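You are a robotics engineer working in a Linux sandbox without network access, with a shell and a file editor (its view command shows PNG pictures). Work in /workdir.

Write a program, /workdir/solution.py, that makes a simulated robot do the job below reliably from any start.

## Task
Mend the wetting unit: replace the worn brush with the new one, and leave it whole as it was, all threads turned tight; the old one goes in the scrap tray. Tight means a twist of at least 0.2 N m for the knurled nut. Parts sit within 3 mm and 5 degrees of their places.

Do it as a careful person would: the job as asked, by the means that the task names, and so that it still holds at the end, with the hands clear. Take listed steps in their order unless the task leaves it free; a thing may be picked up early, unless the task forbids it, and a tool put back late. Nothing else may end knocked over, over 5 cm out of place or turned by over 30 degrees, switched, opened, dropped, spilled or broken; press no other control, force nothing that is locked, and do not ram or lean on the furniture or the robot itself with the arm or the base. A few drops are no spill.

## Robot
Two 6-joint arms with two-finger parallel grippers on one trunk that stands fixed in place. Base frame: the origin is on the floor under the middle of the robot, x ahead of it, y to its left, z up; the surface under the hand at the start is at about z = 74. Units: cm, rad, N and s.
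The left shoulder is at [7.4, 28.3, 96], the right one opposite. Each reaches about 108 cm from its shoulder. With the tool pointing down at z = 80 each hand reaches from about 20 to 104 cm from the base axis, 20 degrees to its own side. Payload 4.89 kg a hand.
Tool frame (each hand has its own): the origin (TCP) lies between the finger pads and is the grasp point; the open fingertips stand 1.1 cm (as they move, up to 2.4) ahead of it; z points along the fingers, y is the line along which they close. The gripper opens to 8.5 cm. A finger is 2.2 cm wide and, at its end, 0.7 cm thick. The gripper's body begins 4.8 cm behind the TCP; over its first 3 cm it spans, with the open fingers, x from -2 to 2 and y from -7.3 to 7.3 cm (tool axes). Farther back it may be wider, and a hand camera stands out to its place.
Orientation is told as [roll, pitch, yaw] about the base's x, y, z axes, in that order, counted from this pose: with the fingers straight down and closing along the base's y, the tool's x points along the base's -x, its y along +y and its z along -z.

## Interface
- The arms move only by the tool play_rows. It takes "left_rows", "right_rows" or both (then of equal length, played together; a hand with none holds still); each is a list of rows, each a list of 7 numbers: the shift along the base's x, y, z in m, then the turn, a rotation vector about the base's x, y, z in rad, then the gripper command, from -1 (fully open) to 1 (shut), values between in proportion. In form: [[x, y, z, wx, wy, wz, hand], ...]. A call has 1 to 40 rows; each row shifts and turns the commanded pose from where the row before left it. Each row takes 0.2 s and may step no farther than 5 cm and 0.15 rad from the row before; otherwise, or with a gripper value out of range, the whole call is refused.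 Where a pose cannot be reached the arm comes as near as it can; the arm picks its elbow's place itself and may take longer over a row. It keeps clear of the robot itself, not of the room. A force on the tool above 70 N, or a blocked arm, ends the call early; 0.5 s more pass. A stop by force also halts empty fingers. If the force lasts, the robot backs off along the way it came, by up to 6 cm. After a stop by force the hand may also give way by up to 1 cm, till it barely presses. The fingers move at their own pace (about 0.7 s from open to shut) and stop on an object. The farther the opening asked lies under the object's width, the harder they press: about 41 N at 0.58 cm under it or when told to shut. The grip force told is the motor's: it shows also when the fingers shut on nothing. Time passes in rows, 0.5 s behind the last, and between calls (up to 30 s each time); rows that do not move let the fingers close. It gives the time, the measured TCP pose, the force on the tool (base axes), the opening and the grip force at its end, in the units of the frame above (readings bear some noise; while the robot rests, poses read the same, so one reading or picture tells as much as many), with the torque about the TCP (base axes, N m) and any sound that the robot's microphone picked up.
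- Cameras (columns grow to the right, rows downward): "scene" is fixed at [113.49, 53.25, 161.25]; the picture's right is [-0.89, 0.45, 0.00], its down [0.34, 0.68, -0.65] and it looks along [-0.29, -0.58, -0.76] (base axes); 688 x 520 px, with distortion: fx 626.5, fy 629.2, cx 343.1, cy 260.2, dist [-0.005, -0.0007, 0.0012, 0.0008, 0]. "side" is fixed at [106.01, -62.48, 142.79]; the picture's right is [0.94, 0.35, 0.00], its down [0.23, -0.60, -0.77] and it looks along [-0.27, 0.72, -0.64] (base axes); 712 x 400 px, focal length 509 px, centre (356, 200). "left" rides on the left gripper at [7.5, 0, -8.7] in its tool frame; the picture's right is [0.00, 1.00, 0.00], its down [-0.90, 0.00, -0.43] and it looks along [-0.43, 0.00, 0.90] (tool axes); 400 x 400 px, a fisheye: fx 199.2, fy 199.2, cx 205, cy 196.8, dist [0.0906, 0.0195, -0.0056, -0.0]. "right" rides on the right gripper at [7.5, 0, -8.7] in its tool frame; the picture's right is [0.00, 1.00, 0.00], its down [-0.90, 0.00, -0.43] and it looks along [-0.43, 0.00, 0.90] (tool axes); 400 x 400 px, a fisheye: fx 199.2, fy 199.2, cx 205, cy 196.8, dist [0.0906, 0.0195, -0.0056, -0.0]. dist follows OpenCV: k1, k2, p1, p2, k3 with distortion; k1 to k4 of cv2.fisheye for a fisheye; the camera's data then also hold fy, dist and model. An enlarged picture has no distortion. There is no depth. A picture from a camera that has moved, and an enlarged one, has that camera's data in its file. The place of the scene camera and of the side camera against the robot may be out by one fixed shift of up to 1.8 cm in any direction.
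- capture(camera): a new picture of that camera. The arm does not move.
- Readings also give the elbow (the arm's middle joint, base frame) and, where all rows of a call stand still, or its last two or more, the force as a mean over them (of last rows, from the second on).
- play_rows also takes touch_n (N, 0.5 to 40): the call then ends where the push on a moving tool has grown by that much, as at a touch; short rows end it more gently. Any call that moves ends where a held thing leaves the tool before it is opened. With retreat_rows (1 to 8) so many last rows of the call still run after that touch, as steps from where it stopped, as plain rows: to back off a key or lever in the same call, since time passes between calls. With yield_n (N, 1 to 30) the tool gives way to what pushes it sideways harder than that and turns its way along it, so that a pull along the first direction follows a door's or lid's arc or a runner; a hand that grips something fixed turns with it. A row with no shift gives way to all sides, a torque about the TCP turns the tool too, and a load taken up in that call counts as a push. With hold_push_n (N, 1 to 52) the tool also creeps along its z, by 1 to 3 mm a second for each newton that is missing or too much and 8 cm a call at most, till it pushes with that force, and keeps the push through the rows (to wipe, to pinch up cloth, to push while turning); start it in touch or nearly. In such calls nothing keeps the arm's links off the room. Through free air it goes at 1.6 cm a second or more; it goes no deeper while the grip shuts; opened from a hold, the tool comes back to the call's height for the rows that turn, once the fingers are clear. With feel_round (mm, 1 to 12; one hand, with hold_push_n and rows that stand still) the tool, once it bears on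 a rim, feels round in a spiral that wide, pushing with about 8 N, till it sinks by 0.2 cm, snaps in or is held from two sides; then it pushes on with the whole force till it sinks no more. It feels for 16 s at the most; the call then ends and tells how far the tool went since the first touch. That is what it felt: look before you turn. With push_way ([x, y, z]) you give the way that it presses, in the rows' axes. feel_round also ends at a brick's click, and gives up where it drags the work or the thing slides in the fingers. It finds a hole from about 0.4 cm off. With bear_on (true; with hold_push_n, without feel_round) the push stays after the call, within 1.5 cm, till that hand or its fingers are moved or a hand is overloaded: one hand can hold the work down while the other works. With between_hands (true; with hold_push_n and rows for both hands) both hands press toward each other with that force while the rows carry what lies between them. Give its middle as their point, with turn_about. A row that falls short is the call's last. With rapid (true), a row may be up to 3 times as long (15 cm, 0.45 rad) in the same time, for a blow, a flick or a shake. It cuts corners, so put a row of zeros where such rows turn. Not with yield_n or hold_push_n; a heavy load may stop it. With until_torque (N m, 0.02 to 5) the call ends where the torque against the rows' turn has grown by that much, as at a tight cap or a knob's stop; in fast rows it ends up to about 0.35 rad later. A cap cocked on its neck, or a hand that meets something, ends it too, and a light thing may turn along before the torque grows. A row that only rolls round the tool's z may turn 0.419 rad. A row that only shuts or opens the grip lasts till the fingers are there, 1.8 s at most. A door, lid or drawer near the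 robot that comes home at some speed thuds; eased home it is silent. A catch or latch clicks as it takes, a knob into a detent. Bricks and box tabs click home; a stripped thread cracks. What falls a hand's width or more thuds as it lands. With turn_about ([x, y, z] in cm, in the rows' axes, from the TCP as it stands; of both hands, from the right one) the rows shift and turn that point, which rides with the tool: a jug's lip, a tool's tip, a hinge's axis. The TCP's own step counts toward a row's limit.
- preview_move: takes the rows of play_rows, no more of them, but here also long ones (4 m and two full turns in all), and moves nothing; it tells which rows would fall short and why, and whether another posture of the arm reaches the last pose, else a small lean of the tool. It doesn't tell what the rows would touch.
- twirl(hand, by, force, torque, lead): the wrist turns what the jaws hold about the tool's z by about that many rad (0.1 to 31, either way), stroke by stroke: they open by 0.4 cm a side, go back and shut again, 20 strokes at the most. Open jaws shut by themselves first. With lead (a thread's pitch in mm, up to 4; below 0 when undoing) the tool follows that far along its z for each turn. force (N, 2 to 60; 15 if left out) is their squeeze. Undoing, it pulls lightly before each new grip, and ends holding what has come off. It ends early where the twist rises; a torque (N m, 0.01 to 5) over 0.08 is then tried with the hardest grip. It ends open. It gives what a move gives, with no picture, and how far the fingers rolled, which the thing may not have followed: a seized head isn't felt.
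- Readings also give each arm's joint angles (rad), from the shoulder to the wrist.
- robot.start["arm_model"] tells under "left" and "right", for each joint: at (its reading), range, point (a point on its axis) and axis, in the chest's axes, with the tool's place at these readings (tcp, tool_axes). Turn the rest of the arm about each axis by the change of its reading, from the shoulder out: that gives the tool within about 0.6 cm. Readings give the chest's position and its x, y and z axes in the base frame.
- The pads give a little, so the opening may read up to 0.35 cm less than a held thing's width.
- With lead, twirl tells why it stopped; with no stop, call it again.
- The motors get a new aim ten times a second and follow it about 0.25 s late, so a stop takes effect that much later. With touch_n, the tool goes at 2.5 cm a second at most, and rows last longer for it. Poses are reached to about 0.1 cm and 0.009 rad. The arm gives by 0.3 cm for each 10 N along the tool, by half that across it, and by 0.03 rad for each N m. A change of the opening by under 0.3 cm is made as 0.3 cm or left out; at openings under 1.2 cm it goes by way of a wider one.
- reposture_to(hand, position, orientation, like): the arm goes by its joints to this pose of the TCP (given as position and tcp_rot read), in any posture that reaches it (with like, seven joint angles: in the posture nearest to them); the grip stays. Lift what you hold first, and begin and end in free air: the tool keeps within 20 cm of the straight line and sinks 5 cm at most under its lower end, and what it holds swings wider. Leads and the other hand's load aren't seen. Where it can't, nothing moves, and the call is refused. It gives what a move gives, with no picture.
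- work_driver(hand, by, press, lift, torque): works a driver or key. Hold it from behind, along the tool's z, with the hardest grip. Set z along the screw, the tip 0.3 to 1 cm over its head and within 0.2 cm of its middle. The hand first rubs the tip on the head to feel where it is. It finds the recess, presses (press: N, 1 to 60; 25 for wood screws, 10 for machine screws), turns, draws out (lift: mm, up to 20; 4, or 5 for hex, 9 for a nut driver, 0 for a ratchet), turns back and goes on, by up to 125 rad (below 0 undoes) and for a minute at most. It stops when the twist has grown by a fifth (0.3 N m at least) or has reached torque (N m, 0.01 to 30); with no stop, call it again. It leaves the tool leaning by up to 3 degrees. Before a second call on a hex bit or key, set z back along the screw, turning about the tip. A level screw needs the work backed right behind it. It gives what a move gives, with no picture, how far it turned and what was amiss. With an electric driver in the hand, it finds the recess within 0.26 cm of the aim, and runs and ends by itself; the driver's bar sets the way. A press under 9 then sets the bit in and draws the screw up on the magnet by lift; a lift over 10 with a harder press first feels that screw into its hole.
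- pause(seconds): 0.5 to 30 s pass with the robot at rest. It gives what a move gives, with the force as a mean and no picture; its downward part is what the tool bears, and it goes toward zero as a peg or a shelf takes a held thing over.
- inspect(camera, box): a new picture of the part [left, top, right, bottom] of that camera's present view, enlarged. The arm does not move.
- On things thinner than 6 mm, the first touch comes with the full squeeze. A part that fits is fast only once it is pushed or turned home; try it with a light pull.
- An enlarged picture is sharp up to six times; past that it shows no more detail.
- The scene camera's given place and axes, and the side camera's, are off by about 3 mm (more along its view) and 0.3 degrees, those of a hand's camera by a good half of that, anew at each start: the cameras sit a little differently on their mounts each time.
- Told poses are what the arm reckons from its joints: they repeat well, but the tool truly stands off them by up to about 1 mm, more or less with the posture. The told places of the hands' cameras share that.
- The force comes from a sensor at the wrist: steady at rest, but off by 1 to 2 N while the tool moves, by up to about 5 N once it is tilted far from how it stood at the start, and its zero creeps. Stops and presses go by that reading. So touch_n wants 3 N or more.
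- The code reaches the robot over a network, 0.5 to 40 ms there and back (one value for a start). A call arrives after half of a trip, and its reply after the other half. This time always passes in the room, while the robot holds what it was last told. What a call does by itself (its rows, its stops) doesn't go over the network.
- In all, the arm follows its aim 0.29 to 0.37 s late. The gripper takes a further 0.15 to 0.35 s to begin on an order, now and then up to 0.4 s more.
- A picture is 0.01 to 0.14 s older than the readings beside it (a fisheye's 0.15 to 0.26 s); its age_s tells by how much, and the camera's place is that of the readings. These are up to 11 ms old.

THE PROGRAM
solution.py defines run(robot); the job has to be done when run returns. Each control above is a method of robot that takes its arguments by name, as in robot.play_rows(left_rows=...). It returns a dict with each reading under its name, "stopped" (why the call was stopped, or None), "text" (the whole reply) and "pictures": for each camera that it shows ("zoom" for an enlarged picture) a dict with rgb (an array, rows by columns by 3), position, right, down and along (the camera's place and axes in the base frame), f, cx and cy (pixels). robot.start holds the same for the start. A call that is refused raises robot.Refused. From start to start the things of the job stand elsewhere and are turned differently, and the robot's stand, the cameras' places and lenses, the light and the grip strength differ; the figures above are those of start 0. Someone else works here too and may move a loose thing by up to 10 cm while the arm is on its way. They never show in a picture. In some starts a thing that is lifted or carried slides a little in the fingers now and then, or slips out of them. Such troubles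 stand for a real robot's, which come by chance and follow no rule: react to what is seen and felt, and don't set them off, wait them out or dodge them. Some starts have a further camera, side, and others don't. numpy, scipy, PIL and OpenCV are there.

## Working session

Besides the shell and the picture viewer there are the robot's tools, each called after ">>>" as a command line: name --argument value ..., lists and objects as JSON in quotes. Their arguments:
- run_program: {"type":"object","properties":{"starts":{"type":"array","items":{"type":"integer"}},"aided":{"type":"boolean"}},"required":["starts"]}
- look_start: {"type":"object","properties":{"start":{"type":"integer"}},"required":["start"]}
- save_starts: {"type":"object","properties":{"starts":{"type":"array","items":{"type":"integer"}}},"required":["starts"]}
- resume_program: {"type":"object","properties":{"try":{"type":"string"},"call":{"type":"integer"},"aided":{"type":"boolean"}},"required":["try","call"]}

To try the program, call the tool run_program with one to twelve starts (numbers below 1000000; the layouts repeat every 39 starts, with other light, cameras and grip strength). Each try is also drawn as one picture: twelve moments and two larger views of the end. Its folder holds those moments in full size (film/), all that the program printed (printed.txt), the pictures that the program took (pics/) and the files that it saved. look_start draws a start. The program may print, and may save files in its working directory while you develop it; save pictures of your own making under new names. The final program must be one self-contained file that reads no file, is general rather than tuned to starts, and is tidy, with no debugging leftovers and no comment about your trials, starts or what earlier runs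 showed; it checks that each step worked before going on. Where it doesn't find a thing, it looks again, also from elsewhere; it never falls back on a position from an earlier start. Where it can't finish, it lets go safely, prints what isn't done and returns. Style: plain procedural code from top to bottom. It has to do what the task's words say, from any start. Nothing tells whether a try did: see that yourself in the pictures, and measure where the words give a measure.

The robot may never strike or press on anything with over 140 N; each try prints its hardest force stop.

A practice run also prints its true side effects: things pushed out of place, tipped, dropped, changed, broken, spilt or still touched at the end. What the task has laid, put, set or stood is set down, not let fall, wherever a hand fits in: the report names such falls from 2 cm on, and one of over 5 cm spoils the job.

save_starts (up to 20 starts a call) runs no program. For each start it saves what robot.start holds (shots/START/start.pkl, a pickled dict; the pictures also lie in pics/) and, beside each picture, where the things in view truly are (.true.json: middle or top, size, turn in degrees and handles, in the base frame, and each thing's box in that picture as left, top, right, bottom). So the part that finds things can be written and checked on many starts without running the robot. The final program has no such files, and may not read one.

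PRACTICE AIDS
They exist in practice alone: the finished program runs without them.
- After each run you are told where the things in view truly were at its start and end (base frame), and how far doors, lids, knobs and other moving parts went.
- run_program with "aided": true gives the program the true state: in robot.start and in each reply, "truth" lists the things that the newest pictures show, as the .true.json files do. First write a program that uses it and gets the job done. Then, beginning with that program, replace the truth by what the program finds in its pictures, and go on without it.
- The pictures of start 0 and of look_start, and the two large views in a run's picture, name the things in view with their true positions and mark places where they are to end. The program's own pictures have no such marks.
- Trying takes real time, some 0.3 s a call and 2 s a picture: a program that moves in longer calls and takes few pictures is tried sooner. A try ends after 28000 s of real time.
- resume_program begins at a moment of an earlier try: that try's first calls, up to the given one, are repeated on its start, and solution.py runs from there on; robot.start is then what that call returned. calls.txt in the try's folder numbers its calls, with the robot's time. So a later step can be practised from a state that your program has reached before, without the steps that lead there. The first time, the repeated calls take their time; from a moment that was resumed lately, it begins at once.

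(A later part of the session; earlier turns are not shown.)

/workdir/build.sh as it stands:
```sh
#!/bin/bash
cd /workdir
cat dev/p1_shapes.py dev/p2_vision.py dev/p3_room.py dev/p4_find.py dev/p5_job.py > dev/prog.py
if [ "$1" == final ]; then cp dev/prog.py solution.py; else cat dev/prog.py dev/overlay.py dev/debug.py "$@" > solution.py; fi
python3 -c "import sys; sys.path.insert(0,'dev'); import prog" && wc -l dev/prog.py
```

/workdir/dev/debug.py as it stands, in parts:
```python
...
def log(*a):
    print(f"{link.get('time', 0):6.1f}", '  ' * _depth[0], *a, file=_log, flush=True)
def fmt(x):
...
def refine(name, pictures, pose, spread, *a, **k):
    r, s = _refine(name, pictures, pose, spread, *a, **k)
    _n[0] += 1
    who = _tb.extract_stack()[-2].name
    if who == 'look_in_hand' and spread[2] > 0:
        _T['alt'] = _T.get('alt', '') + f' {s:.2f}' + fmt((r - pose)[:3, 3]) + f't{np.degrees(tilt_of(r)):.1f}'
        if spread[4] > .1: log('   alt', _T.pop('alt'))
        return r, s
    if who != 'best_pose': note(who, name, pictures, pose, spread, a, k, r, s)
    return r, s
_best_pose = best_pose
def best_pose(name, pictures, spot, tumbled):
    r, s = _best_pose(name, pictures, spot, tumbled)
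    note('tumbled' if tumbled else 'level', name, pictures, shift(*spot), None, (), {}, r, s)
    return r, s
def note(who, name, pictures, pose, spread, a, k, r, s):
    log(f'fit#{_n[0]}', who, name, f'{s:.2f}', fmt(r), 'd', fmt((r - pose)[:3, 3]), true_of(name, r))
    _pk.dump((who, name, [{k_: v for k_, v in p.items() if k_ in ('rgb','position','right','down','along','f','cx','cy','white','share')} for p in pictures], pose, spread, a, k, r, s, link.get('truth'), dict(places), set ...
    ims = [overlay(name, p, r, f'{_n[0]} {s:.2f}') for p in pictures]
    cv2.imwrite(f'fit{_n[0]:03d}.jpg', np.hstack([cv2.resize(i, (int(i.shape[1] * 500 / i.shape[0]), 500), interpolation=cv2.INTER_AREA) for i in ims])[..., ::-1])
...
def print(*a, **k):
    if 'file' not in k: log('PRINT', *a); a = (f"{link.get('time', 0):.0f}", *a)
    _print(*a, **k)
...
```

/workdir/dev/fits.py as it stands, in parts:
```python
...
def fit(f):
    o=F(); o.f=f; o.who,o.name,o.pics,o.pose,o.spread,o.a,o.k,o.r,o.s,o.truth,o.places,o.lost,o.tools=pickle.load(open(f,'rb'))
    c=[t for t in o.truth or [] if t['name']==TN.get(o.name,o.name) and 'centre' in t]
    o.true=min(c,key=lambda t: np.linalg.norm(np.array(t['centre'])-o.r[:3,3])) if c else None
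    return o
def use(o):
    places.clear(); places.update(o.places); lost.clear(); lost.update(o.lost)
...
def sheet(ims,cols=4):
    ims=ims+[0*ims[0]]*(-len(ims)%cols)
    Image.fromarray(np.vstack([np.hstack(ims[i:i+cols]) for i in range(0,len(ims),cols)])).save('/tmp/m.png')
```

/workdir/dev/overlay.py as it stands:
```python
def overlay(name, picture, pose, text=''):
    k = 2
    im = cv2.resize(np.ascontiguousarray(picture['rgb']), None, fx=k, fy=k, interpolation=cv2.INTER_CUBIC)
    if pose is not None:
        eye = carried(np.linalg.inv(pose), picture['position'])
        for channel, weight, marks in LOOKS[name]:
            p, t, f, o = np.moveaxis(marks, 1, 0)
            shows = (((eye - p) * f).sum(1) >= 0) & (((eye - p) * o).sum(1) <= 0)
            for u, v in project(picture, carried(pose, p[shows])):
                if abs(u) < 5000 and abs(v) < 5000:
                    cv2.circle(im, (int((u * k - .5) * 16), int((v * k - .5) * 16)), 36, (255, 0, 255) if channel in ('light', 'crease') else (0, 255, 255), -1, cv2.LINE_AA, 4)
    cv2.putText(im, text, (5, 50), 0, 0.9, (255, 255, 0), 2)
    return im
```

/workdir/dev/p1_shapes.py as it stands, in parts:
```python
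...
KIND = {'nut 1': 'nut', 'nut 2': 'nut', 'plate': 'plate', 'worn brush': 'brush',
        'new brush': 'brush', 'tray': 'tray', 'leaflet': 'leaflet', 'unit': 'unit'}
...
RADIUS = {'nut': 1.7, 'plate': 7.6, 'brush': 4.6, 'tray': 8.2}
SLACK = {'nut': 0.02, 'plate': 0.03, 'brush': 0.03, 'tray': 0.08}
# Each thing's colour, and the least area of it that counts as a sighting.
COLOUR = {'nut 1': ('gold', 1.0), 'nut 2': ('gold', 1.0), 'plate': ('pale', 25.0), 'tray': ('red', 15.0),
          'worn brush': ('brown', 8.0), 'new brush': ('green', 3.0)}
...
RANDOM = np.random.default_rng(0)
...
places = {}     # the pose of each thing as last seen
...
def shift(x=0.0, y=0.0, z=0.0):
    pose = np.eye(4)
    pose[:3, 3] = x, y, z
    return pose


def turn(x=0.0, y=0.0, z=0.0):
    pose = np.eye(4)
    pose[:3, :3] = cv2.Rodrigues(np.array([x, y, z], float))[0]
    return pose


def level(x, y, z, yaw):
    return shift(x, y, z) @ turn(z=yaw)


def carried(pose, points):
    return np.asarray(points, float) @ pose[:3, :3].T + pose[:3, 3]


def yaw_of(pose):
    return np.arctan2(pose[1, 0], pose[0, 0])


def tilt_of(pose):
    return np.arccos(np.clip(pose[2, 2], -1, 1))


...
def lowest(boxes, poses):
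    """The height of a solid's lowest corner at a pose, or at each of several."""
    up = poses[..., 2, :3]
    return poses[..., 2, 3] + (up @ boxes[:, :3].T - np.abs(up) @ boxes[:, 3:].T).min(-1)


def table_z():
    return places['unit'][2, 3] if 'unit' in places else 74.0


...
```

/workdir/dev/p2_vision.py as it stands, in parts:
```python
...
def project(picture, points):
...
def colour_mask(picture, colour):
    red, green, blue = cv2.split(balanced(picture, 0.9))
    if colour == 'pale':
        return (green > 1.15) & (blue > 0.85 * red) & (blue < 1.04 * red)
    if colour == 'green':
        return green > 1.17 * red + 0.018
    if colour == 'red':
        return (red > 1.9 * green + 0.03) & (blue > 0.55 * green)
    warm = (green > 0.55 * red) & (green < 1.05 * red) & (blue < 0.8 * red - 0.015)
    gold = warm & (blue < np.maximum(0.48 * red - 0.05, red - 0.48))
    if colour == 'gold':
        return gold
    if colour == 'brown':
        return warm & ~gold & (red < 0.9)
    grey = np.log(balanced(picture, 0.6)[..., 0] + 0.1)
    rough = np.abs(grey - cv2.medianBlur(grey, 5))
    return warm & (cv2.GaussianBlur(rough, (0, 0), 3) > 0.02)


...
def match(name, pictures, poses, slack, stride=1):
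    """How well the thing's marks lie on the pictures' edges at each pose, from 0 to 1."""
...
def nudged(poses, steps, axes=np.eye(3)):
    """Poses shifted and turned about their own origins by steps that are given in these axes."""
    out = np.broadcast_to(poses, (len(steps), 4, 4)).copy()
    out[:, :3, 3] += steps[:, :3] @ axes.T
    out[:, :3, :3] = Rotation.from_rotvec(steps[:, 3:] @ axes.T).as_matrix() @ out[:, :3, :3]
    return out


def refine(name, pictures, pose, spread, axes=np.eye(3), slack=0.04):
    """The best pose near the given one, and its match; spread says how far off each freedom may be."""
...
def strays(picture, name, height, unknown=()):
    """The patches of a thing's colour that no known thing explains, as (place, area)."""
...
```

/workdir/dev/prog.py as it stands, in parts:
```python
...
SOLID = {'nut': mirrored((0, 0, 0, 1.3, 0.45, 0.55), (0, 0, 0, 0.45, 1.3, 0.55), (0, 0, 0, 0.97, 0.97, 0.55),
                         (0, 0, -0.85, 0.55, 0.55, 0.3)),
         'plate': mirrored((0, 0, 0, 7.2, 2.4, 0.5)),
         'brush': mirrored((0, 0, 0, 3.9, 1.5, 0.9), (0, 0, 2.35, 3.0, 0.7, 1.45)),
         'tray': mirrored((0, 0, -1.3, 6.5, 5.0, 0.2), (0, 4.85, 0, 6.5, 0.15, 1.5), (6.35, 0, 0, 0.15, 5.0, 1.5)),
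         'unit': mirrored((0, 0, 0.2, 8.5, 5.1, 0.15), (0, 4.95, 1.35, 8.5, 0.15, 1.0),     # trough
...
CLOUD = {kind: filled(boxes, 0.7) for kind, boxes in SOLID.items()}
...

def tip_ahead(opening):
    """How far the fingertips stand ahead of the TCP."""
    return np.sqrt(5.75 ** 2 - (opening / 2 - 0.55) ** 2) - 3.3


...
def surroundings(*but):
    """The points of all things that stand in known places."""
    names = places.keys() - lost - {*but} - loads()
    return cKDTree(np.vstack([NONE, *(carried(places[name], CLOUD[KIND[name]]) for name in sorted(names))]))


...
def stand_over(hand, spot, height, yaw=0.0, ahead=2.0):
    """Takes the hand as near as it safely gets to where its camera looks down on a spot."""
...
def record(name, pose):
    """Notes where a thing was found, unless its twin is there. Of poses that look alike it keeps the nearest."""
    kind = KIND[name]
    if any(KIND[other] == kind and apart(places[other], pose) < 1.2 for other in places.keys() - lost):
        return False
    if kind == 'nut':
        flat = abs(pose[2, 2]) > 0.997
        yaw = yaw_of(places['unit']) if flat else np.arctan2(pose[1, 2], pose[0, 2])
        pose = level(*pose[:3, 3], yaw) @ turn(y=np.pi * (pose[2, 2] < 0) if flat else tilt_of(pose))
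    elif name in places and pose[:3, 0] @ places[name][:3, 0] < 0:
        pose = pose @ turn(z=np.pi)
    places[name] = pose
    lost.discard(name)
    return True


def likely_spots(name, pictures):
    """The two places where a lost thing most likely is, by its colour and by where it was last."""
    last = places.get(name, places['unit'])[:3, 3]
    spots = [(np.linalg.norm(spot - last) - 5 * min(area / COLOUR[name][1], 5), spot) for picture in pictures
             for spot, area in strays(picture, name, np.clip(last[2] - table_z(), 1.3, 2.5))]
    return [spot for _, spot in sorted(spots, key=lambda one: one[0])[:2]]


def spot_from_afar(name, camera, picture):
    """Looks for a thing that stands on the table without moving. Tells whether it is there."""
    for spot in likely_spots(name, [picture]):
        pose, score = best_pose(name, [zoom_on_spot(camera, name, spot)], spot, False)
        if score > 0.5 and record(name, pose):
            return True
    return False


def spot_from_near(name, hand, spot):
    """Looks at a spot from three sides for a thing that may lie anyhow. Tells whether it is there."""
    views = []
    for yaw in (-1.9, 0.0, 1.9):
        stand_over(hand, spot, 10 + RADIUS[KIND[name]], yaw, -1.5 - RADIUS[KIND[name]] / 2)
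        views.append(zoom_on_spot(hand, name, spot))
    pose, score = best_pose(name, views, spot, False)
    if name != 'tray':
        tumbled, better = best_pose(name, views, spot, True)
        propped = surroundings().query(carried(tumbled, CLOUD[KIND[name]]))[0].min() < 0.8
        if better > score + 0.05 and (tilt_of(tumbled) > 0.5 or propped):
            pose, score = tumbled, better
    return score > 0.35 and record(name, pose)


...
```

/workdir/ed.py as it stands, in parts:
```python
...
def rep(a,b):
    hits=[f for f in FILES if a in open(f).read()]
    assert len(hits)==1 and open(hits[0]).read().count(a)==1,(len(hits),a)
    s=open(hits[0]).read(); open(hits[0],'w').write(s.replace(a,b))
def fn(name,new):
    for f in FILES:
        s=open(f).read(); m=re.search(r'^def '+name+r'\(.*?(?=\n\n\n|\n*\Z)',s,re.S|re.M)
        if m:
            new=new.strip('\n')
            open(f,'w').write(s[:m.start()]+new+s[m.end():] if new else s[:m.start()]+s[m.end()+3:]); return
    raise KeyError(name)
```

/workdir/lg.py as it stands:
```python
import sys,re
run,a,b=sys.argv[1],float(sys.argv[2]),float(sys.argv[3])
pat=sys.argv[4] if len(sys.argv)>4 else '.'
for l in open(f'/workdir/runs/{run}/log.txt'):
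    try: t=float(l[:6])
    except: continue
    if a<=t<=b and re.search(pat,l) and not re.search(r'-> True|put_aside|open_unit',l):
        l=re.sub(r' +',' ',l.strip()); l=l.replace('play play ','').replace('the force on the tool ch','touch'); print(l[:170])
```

View /workdir/runs/017_start6/film.png

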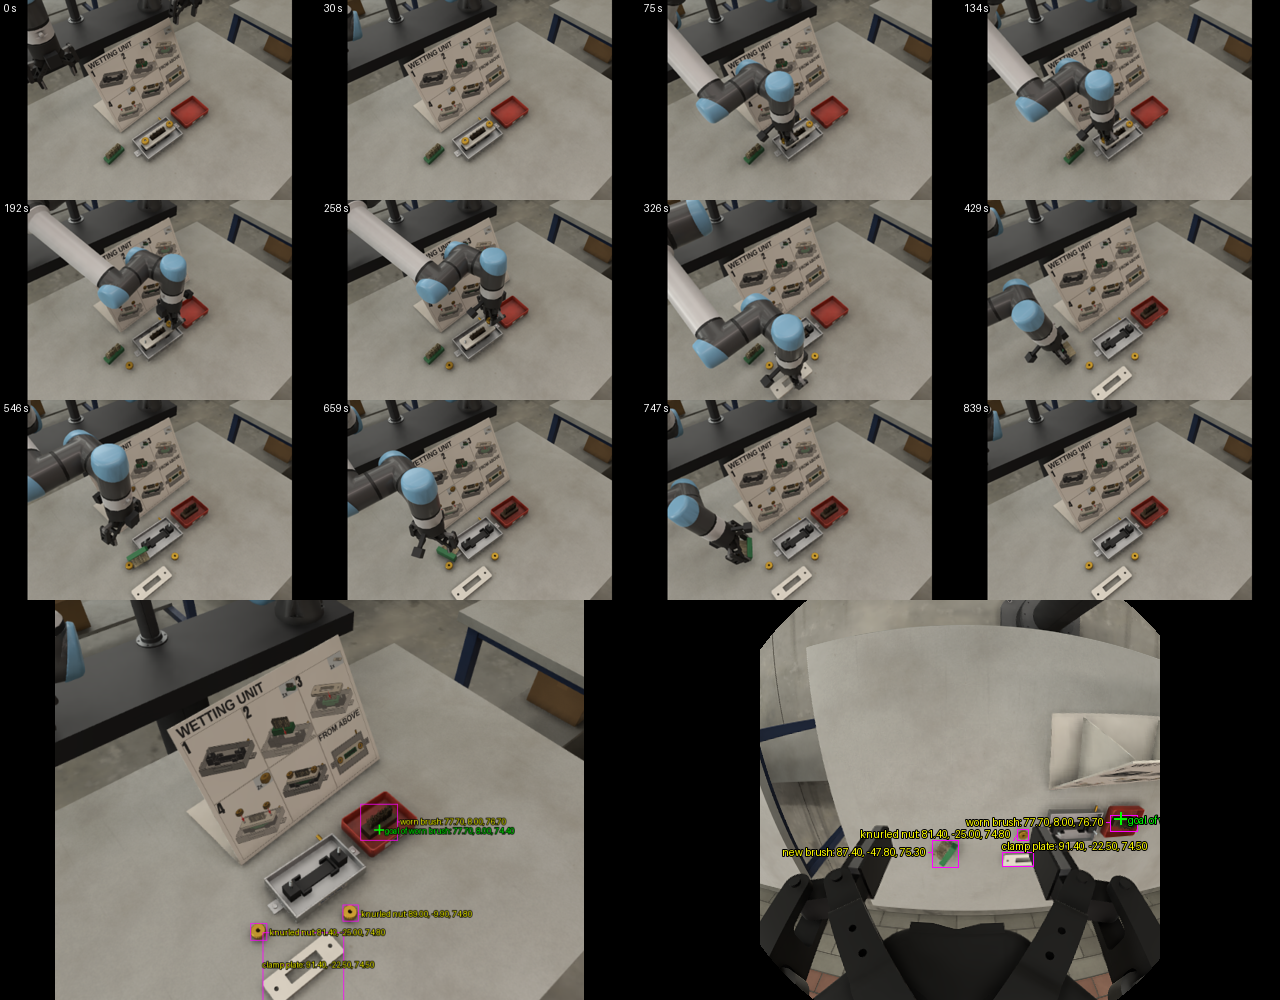

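```bash
cd /workdir && python3 lg.py 017_start18 823 1010 | grep -v -E 'best_carry|mend|bring' | cut -c1-150 | grep -v -E '^[0-9.]+ left <.*w [0-9.]+$'
```

```text
823.6 fit#165 locate nut 1 0.82 <79.05 -20.73 79.14 y90.2 t0.0> d [-0.01 -0.03 -0.03] TRUE [79.0, -20.8, 78.9] y-108.0 t0
823.6 PRINT The nut 1 is tight at 0.37 N m.
823.6 -> None cpu 13.2
823.6 -> None cpu 27.6
823.6 -> (left (4.70 <-1.53 0.00 -1.68 y0.0 t50.0> <-1.53 0.00 -1.68 y0.0 t50.0> 2.72) <74.05 2.57 75.38 y60.0 t90.0>) cpu 27.4
823.6 pick @371 left nut 2 (4.70 <-1.53 0.00 -1.68 y0.0 t50.0> <-1.53 0.00 -1.68 y0.0 t50.0> 2.72)
861.7 fit#166 locate nut 2 0.53 <78.72 1.43 74.77 y-99.4 t170.3> d [0.02 0.07 0. ] TRUE [78.7, 1.3, 74.8] y91.0 t180
869.0 put @378 left nut 2 <74.05 2.57 75.38 y60.0 t90.0> [2]
875.2 fit#167 look_in_hand nut 2 0.58 <74.01 2.56 76.48 y-173.4 t90.1> d [-0.05 -0.09 -0.09] TRUE [74.1, 2.6, 76.5] y123.0 t97
875.2 alt 0.63[ 0.04 0.08 -0.13]t90.1 0.80[ 0.12 0.22 -0.25]t97.9 0.80[ 0.12 0.22 -0.25]t97.9
880.3 left <72.96 0.69 76.78 y60.1 t47.9> F [1.2, -0.5, 2.1] M [-0.05, 0.2, 0.14] w 2.64 touch
883.0 fit#171 locate nut 2 0.69 <73.81 2.25 75.38 y60.0 t90.0> d [-0.23 -0.32 0. ] TRUE [73.9, 2.4, 75.3] y150.0 t90
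883.0 -> None cpu 8.5
883.0 -> (left (6.50 <-1.81 -0.48 1.76 y-165.0 t140.0> <-1.81 -0.48 1.76 y-165.0 t140.0> 2.72) <74.05 0.07 75.17 y30.0 t0.0>) cpu 26.3
883.0 pick @386 left nut 2 (6.50 <-1.81 -0.48 1.76 y-165.0 t140.0> <-1.81 -0.48 1.76 y-165.0 t140.0> 2.72)
917.7 fit#172 locate nut 2 0.65 <74.05 2.64 75.38 y60.0 t90.0> d [0.24 0.4 0. ] TRUE [73.9, 2.4, 75.3] y150.0 t90
923.5 PRINT Trouble: the fingers did not get the nut 2
926.2 find @392 nut 2
931.1 spot_from_near @394 nut 2 left [73.28 1.43 75.38]
942.9 fit#174 level nut 2 0.43 <73.14 1.59 75.17 y-119.3 t0.0> d [-0.14 0.16 -0.21] TRUE [73.3, 1.4, 75.3] y-143.0 t90
942.9 fit#178 tumbled nut 2 0.69 <73.18 1.59 75.12 y36.6 t89.9> d [-0.1 0.16 -0.26] TRUE [73.3, 1.4, 75.3] y-143.0 t90
942.9 -> None cpu 4.8
942.9 -> None cpu 7.6
942.9 -> (left (6.50 <-2.15 0.00 1.41 y-0.0 t130.0> <-2.15 0.00 1.41 y-0.0 t130.0> 2.72) <71.55 0.07 75.17 y-120.0 t0.0>) cpu 20.8
942.9 pick @400 left nut 2 (6.50 <-2.15 0.00 1.41 y-0.0 t130.0> <-2.15 0.00 1.41 y-0.0 t130.0> 2.72)
978.8 fit#179 locate nut 2 0.70 <73.32 1.41 75.12 y127.1 t89.9> d [ 0.14 -0.18 0. ] TRUE [73.3, 1.4, 75.3] y-143.0 t90
986.5 put @406 left nut 2 <71.55 0.07 75.17 y-120.0 t0.0> [2]
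994.6 fit#180 look_in_hand nut 2 0.69 <71.52 0.01 76.49 y-120.2 t0.3> d [ 0.01 0.01 -0.02] TRUE [71.6, 0.2, 76.5] y45.0 t0
994.6 alt 0.75[0.05 0.09 0.21]t0.3 0.75[-0.02 -0.03 0.06]t9.3 0.75[-0.02 -0.03 0.06]t9.3
997.5 left <72.60 1.89 77.40 y59.7 t50.0> F [1.8, -0.5, -0.4] M [0.01, 0.13, -0.25] w 2.6 touch
998.8 fit#184 look_in_hand nut 2 0.69 <71.54 0.05 76.28 y-120.3 t0.1> d [ 0.01 0.01 -0.02] TRUE [71.6, 0.2, 76.3] y45.0 t0
998.8 alt 0.74[0.04 0.07 0.22]t0.1 0.74[-0.02 -0.04 0.08]t9.1 0.75[-0.03 -0.06 0.02]t9.2
1004.1 left <72.62 1.78 76.70 y59.8 t40.8> F [2.3, -0.7, 0.4] M [0.0, 0.19, -0.21] w 2.6 touch
1007.2 fit#188 locate nut 2 0.78 <71.82 0.39 75.17 y-120.0 t0.0> d [0.27 0.32 0. ] TRUE [71.8, 0.4, 74.8] y45.0 t0
1007.2 -> (right (0.00 <0.00 0.00 1.65 y180.0 t180.0> <0.00 0.00 1.65 y180.0 t180.0> 2.72) <79.02 -9.11 79.79 y-119.8 t0.0>)
1007.2 pick @418 right nut 2 (0.00 <0.00 0.00 1.65 y180.0 t180.0> <0.00 0.00 1.65 y180.0 t180.0> 2.72)
```

```bash
cd /workdir && for f in runs/*/log.txt; do n=$(grep -c 'PRINT.*slipped' $f); p=$(grep -c -E '^ *[0-9.]+ +put ' $f); [ $p -gt 0 ] && echo "$(dirname $f | cut -d/ -f2) puts $p: $(grep 'PRINT.*slipped' $f | sed -E 's/ *([0-9]+)\..*the (.*) slipped.*/\1 \2;/' | tr '\n' ' ')"; done; python3 lg.py 016_start18 0 2000 'held thing left|DROP|slipped' | head -4;  python3 lg.py 016_start14 0 2000 'held thing left' | head -2; python3 lg.py 016_start3 0 2000 'held thing left' | head -2;python3 lg.py 016_start1 0 2000 'held thing left' | head -2; python3 lg.py 017_start6 270 290 'pick|held thing left'
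```

```text
012_start0 puts 8: 
015_start12 puts 1: 
015_start15 puts 1: 
015_start17 puts 1: 
015_start18 puts 1: 
015_start3 puts 1: 
015_start4 puts 1: 
015_start5 puts 1: 
016_start1 puts 9: 287 plate; 
016_start14 puts 9: 381 worn brush; 
016_start18 puts 8: 136 nut 1; 
016_start3 puts 8: 308 worn brush; 
017_start1 puts 2: 
017_start14 puts 16: 
017_start18 puts 14: 
017_start6 puts 23: 285 plate; 627 new brush; 684 new brush; 
136.9 TROUBLE in play the nut 1 slipped from the fingers
136.9 play travel right <74.01 -27.47 82.95 y90.0 t0.1> F [-0.5, -0.1, 0.2] M [0.02, -0.09, 0.01] w 0.0 the held thing left the
136.9 PRINT Trouble: the nut 1 slipped from the fingers
308.5 play feel left <68.98 -4.92 79.84 y89.2 t0.3> F [0.2, -0.6, -1.0] M [0.1, 0.02, -0.02] w 1.4 the held thing left the
287.6 play travel right <86.60 -30.66 83.52 y75.8 t0.4> F [-0.1, -0.4, -0.6] M [0.03, 0.0, 0.01] w 2.11 the held thing left the
272.9 pick @115 right plate (0.00 <0.00 0.00 1.85 y180.0 t180.0> <0.00 0.00 1.85 y180.0 t180.0> 4.80)
285.8 right <79.05 -9.90 83.35 y89.9 t0.2> F [-0.1, 0.1, 0.8] M [-0.02, -0.02, -0.01] w 3.52 the held thing left the
```

```bash
cd /workdir && cat > /tmp/a.py <<'E'
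import sys; sys.path.insert(0,'/workdir/dev')
from fits import *
ims=[]
for f in ('017_start14/fit025','017_start18/fit025'):
    o=fit(f'/workdir/runs/{f}.pkl'); use(o)
    p=level(*o.true['centre'][:2],74.55,0)@turn(x=np.pi)
    r,s=refine(o.name,o.pics,p,[.2,.2,0,0,0,0]); print(fmt(r),s,o.true['centre'],table_z())
    r2,s=refine(o.name,o.pics,p,[.2,.2,.2,0,0,0]); print(fmt(r2),s)
    for q in o.pics:
        im=overlay(o.name,q,r); u,v=project(q,r[:3,3]).astype(int); h=int(2.2*q['f']/np.linalg.norm(r[:3,3]-q['position']))
        ims.append(cv2.resize(im[v-h:v+h,u-h:u+h],(380,380),interpolation=cv2.INTER_CUBIC))
sheet(ims,3)
E
python3 /tmp/a.py
```

```text
<79.10 12.66 74.55 y0.0 t180.0> 0.8293224899857132 [79.1, 12.7, 74.8] 73.98892788839667
<79.10 12.66 74.59 y0.0 t180.0> 0.8296317524380155
<78.72 1.33 74.55 y0.0 t180.0> 0.7418837900514955 [78.7, 1.3, 74.8] 74.01958284644111
<78.72 1.37 74.43 y0.0 t180.0> 0.778069148240266
```

View /tmp/m.png

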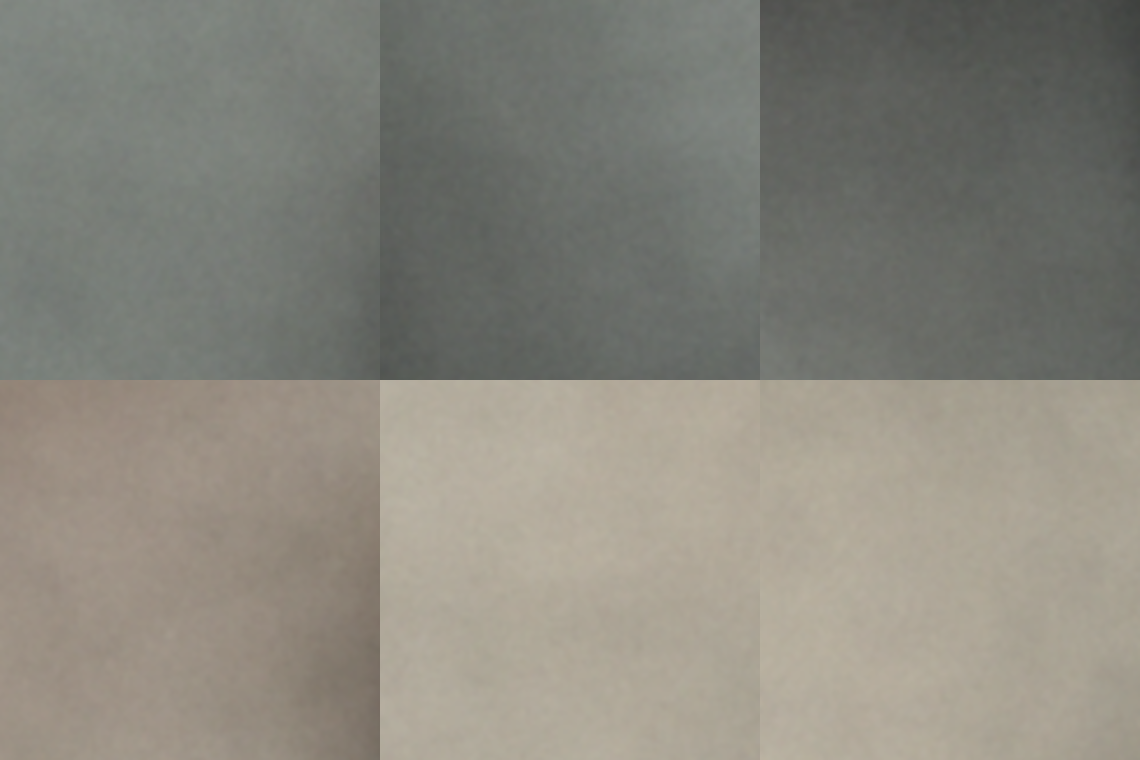

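```bash
cd /workdir && cat ed.py && cat > /tmp/e.py <<'E'
import sys; sys.path.insert(0,'/workdir')
from ed import *
fn('best_pose','''def best_pose(name, pictures, spot, tilts=None):
    """The thing's likeliest pose near a spot and its match: on the table at one of these tilts, or else anyhow."""
    kind, tumbled = KIND[name], tilts is None
    reach, count = 2.0 + 0.3 * RADIUS[kind], 60000 if tumbled else 12000 * len(tilts)
    rests = np.array([resting(kind, tilt) for tilt in tilts or TILTS[kind]])
    poses = nudged(shift(*spot[:2], table_z()) @ RANDOM.choice(rests, count),
                   RANDOM.uniform(-1, 1, (count, 6)) * [reach, reach, 0, 0, 0, np.pi])
    if tumbled:
        leans = RANDOM.standard_normal((count, 6)) * [0, 0, 0, 1, 1, 0]
        poses = nudged(poses, leans * RANDOM.choice([0.1, 0.4 if kind == 'plate' else 0.8], (count, 1)))
        poses[:, 2, 3] += table_z() - lowest(SOLID[kind], poses) + 6 * RANDOM.uniform(0, 1, count) ** 2
    freedom = np.array([1, 1, tumbled, tumbled, tumbled, 1]) / np.repeat([1, 0.7 * RADIUS[kind]], 3)
    scores = match(name, pictures, poses, 0.6, 3)
    poses = poses[np.argsort(-scores)[:300]]
    for size, kept in zip(np.geomspace(0.5, 0.06, 16), np.geomspace(300, 8, 16).astype(int)):
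        steps = RANDOM.standard_normal((len(poses), 4500 // len(poses), 6)) * freedom * size * 0.7
        steps[:, 0] = 0
        tries = nudged(np.repeat(poses, steps.shape[1], 0), steps.reshape(-1, 6))
        tries[:, 2, 3] += np.maximum(table_z() - 0.05 - lowest(SOLID[kind], tries), 0)
        scores = match(name, pictures, tries, size, 2).reshape(len(poses), -1)
        poses = tries.reshape(len(poses), -1, 4, 4)[np.arange(len(poses)), scores.argmax(1)]
        poses = poses[np.argsort(-scores.max(1))[:kept]]
    starts = list(poses[:2])
    if kind == 'nut':
        starts += [level(*poses[0, :2, 3], lowest(SOLID[kind], poses[0]), 0) @ rest for rest in rests[[0, -1]]]
    if tumbled:
        starts.append(poses[0] @ turn(x=np.pi))
    fits = [refine(name, pictures, start, spread * freedom) for start in starts for spread in (0.12, 0.25)]
    fits = [(pose, score - 0.4 * max(table_z() - 0.15 - lowest(SOLID[kind], pose), 0)) for pose, score in fits]
    return max(fits, key=lambda fit: fit[1])
''')
rep('''SLACK = {''','''# The tilts in degrees at which each thing can lie on the table.
TILTS = {'nut': (0, 46, 90, 180), 'plate': (0,), 'brush': (0, 90, 105, 180), 'tray': (0,)}
SLACK = {''')
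rep('''def tip_ahead(opening):''','''def resting(kind, tilt):
    """A thing's pose on the table when it is tipped over its side by so many degrees."""
    pose = turn(x=np.radians(tilt))
    return shift(z=-lowest(SOLID[kind], pose)) @ pose


def tip_ahead(opening):''')
rep("spot)], spot, False)","spot)], spot, [0])")
rep('''    pose, score = best_pose(name, views, spot, False)
    if name != 'tray':
        tumbled, better = best_pose(name, views, spot, True)
        propped = surroundings().query(carried(tumbled, CLOUD[KIND[name]]))[0].min() < 0.8
        if better > score + 0.05 and (tilt_of(tumbled) > 0.5 or propped):
            pose, score = tumbled, better
    return score > 0.35 and record(name, pose)
''','''    pose, score = best_pose(name, views, spot, TILTS[kind])
    if name != 'tray':
        tumbled, better = best_pose(name, views, spot)
        propped = surroundings().query(carried(tumbled, CLOUD[kind]))[0].min() < 0.8
        grounded = lowest(SOLID[kind], tumbled) < table_z() + 0.4
        if better > score + (0.05 if propped else 0.2 if grounded else 1):
            pose, score = tumbled, better
    return score > 0.45 and record(name, pose)
''')
rep('''    views = []
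    for yaw in (-1.9, 0.0, 1.9):
        stand_over(hand, spot, 10 + RADIUS[KIND[name]], yaw, -1.5 - RADIUS[KIND[name]] / 2)''','''    views, kind = [], KIND[name]
    for yaw in (-1.9, 0.0, 1.9):
        stand_over(hand, spot, 10 + RADIUS[kind], yaw, -1.5 - RADIUS[kind] / 2)''')
rep('''        yaw = yaw_of(places['unit']) if flat else np.arctan2(pose[1, 2], pose[0, 2])
        pose = level(*pose[:3, 3], yaw) @ turn(y=np.pi * (pose[2, 2] < 0) if flat else tilt_of(pose))''',
'''        yaw = yaw_of(places['unit']) if flat else np.arctan2(pose[0, 2], -pose[1, 2])
        pose = level(*pose[:3, 3], yaw) @ turn(x=np.pi * (pose[2, 2] < 0) if flat else tilt_of(pose))''')
rep('''        return (green > 1.15) & (blue > 0.85 * red) & (blue < 1.04 * red)''',
'''        about = cv2.medianBlur(np.uint8(np.clip(100 * green, 0, 255)), 151) / 100
        return (green > 1.09 * about) & (about > 0.6) & (blue > 0.85 * red) & (blue < 1.04 * red)''')
fn('likely_spots','''def likely_spots(name, pictures):
    """The two places where a lost thing most likely is, by its colour and by where it was last."""
    last = places.get(name, places['unit'])[:3, 3]
    ranked = [(np.linalg.norm(spot - last) - 5 * min(area / COLOUR[name][1], 5), spot) for picture in pictures
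              for spot, area in strays(picture, name, np.clip(last[2] - table_z(), 1.3, 2.5))]
    spots = []
    for _, spot in sorted(ranked + [(3.0, last)] * (name in places), key=lambda one: one[0]):
        if all(np.linalg.norm((spot - other)[:2]) > 2 for other in spots):
            spots.append(spot)
    return spots[:2]
''')
rep("'plate': ('pale', 25.0)","'plate': ('pale', 16.0)")
E
python3 /tmp/e.py
python3 - <<'E'
import re
s=open('/workdir/dev/debug.py').read()
s=s.replace("def best_pose(name, pictures, spot, tumbled):\n    r, s = _best_pose(name, pictures, spot, tumbled)\n    note('tumbled' if tumbled else","def best_pose(name, pictures, spot, tilts=None):\n    r, s = _best_pose(name, pictures, spot, tilts)\n    note('tumbled' if tilts is None else")
open('/workdir/dev/debug.py','w').write(s)
E
./build.sh
cat > /tmp/a.py <<'E'
import sys,time,re; sys.path.insert(0,'/workdir/dev')
from fits import *
for run in sys.argv[1:]:
  for l in open(f'/workdir/runs/{run}/log.txt'):
    m=re.search(r'fit#(\d+) tumbled',l)
    if not m or (run=='017_start1' and int(m.group(1))>51): continue
    o=fit(f'/workdir/runs/{run}/fit{int(m.group(1)):03d}.pkl'); use(o); t=time.time()
    a,s=best_pose(o.name,o.pics,o.pose[:3,3],TILTS[KIND[o.name]]); b,s2=best_pose(o.name,o.pics,o.pose[:3,3])
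    print(run[1:3],run[9:],m.group(1),o.name,f'{s:.2f}',fmt(a),f'{s2:.2f}',fmt(b),f'was {o.s:.2f} T',o.true['centre'],o.true['tilt'],f'{time.time()-t:.0f}s')
E
(python3 /tmp/a.py 016_start1 016_start3 016_start18 017_start1 017_start6 > /tmp/o1 &  python3 /tmp/a.py 017_start14 017_start18 > /tmp/o2; wait); cat /tmp/o1 /tmp/o2
```

```text
import re,glob
FILES=sorted(glob.glob('/workdir/dev/p[0-9]_*.py'))
def rep(a,b):
    hits=[f for f in FILES if a in open(f).read()]
    assert len(hits)==1 and open(hits[0]).read().count(a)==1,(len(hits),a)
    s=open(hits[0]).read(); open(hits[0],'w').write(s.replace(a,b))
def fn(name,new):
    for f in FILES:
        s=open(f).read(); m=re.search(r'^def '+name+r'\(.*?(?=\n\n\n|\n*\Z)',s,re.S|re.M)
        if m:
            new=new.strip('\n')
            open(f,'w').write(s[:m.start()]+new+s[m.end():] if new else s[:m.start()]+s[m.end()+3:]); return
    raise KeyError(name)
1398 dev/prog.py
17 1 18 nut 1 0.81 <84.69 -27.81 74.57 y0.3 t180.0> 0.81 <84.73 -27.82 74.51 y1.9 t177.8> was 0.71 T [84.7, -27.8, 74.8] 180 19s
17 1 31 plate 0.15 <90.70 -30.96 74.52 y95.3 t0.0> 0.35 <92.05 -32.84 81.84 y83.3 t91.7> was 0.40 T [88.9, -15.0, 77.5] 0 5s
17 1 38 worn brush 0.21 <89.68 -14.35 77.82 y95.3 t180.0> 0.36 <88.16 -15.81 78.19 y-89.9 t155.2> was 0.33 T [89.1, -15.0, 77.5] 0 13s
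17 1 44 worn brush 0.05 <87.91 63.42 77.82 y3.9 t180.0> 0.11 <88.70 67.59 84.01 y-106.8 t130.1> was 0.10 T [89.1, -15.0, 77.5] 0 13s
17 1 50 worn brush 0.23 <89.79 -16.03 77.82 y-89.4 t180.0> 0.36 <88.15 -15.78 78.06 y-89.7 t154.0> was 0.36 T [89.1, -15.0, 77.5] 0 10s
17 6 32 plate 0.27 <80.87 -8.87 74.57 y89.5 t0.0> 0.75 <79.02 -9.88 77.56 y-90.6 t0.3> was 0.75 T [79.0, -10.0, 77.5] 0 4s
17 6 53 new brush 0.70 <74.28 -22.85 75.75 y-171.7 t105.0> 0.76 <74.25 -22.84 75.66 y-171.5 t105.6> was 0.76 T [74.0, -21.6, 75.3] 105 12s
17 6 92 new brush 0.34 <79.95 -20.08 75.75 y81.8 t105.0> 0.76 <80.39 -20.37 77.30 y72.5 t110.0> was 0.76 T [81.8, -20.7, 76.8] 110 6s
17 6 109 new brush 0.70 <77.29 -23.26 75.57 y-157.4 t90.0> 0.70 <77.30 -23.27 75.60 y-157.4 t90.6> was 0.70 T [76.7, -22.0, 75.5] 90 12s
17 6 116 new brush 0.67 <73.75 -31.65 75.75 y1.4 t105.0> 0.70 <73.75 -31.61 75.65 y1.5 t103.4> was 0.70 T [73.8, -33.1, 75.3] 105 7s
17 14 18 nut 1 0.71 <78.96 -15.06 75.14 y2.2 t0.0> 0.85 <79.00 -15.06 74.92 y-89.1 t0.4> was 0.85 T [79.0, -15.1, 74.8] 0 20s
17 14 25 nut 2 0.84 <79.11 12.65 74.54 y2.5 t180.0> 0.85 <79.11 12.66 74.57 y-127.4 t179.4> was 0.73 T [79.1, 12.7, 74.8] 180 18s
17 14 38 worn brush 0.39 <81.25 -2.81 75.49 y90.1 t90.0> 0.61 <81.75 -2.77 76.06 y90.3 t73.1> was 0.61 T [83.2, -2.8, 76.9] 67 10s
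17 14 45 worn brush 0.39 <81.29 -2.76 75.49 y90.3 t90.0> 0.61 <81.77 -2.77 75.99 y90.3 t72.8> was 0.61 T [83.2, -2.8, 76.9] 67 15s
17 14 65 new brush 0.69 <76.72 16.14 74.89 y-127.6 t0.0> 0.73 <76.71 16.14 74.96 y52.2 t4.9> was 0.72 T [76.8, 16.1, 76.3] 0 14s
17 14 78 plate 0.60 <71.20 -9.83 74.49 y-65.5 t0.0> 0.79 <71.17 -9.89 74.24 y114.4 t0.4> was 0.79 T [71.2, -9.9, 74.5] 0 5s
17 18 18 nut 1 0.77 <79.07 -28.91 75.17 y38.0 t0.0> 0.87 <79.09 -28.91 75.03 y-7.3 t1.3> was 0.86 T [79.0, -29.0, 74.8] 0 22s
17 18 25 nut 2 0.75 <78.73 1.32 74.57 y-6.2 t180.0> 0.80 <78.73 1.36 74.46 y-5.9 t179.4> was 0.67 T [78.7, 1.3, 74.8] 180 7s
17 18 45 new brush 0.65 <88.11 -37.96 74.92 y101.9 t0.0> 0.69 <88.11 -37.98 74.89 y102.1 t2.7> was 0.69 T [88.1, -38.0, 76.3] 0 5s
17 18 148 plate 0.79 <67.18 -14.83 74.52 y89.1 t0.0> 0.92 <67.17 -14.85 74.39 y-90.9 t0.2> was 0.91 T [67.1, -14.9, 74.5] 0 3s
17 18 178 nut 2 0.65 <73.12 1.55 75.32 y-143.0 t90.0> 0.69 <73.18 1.59 75.12 y37.1 t89.9> was 0.69 T [73.3, 1.4, 75.3] 90 8s
```

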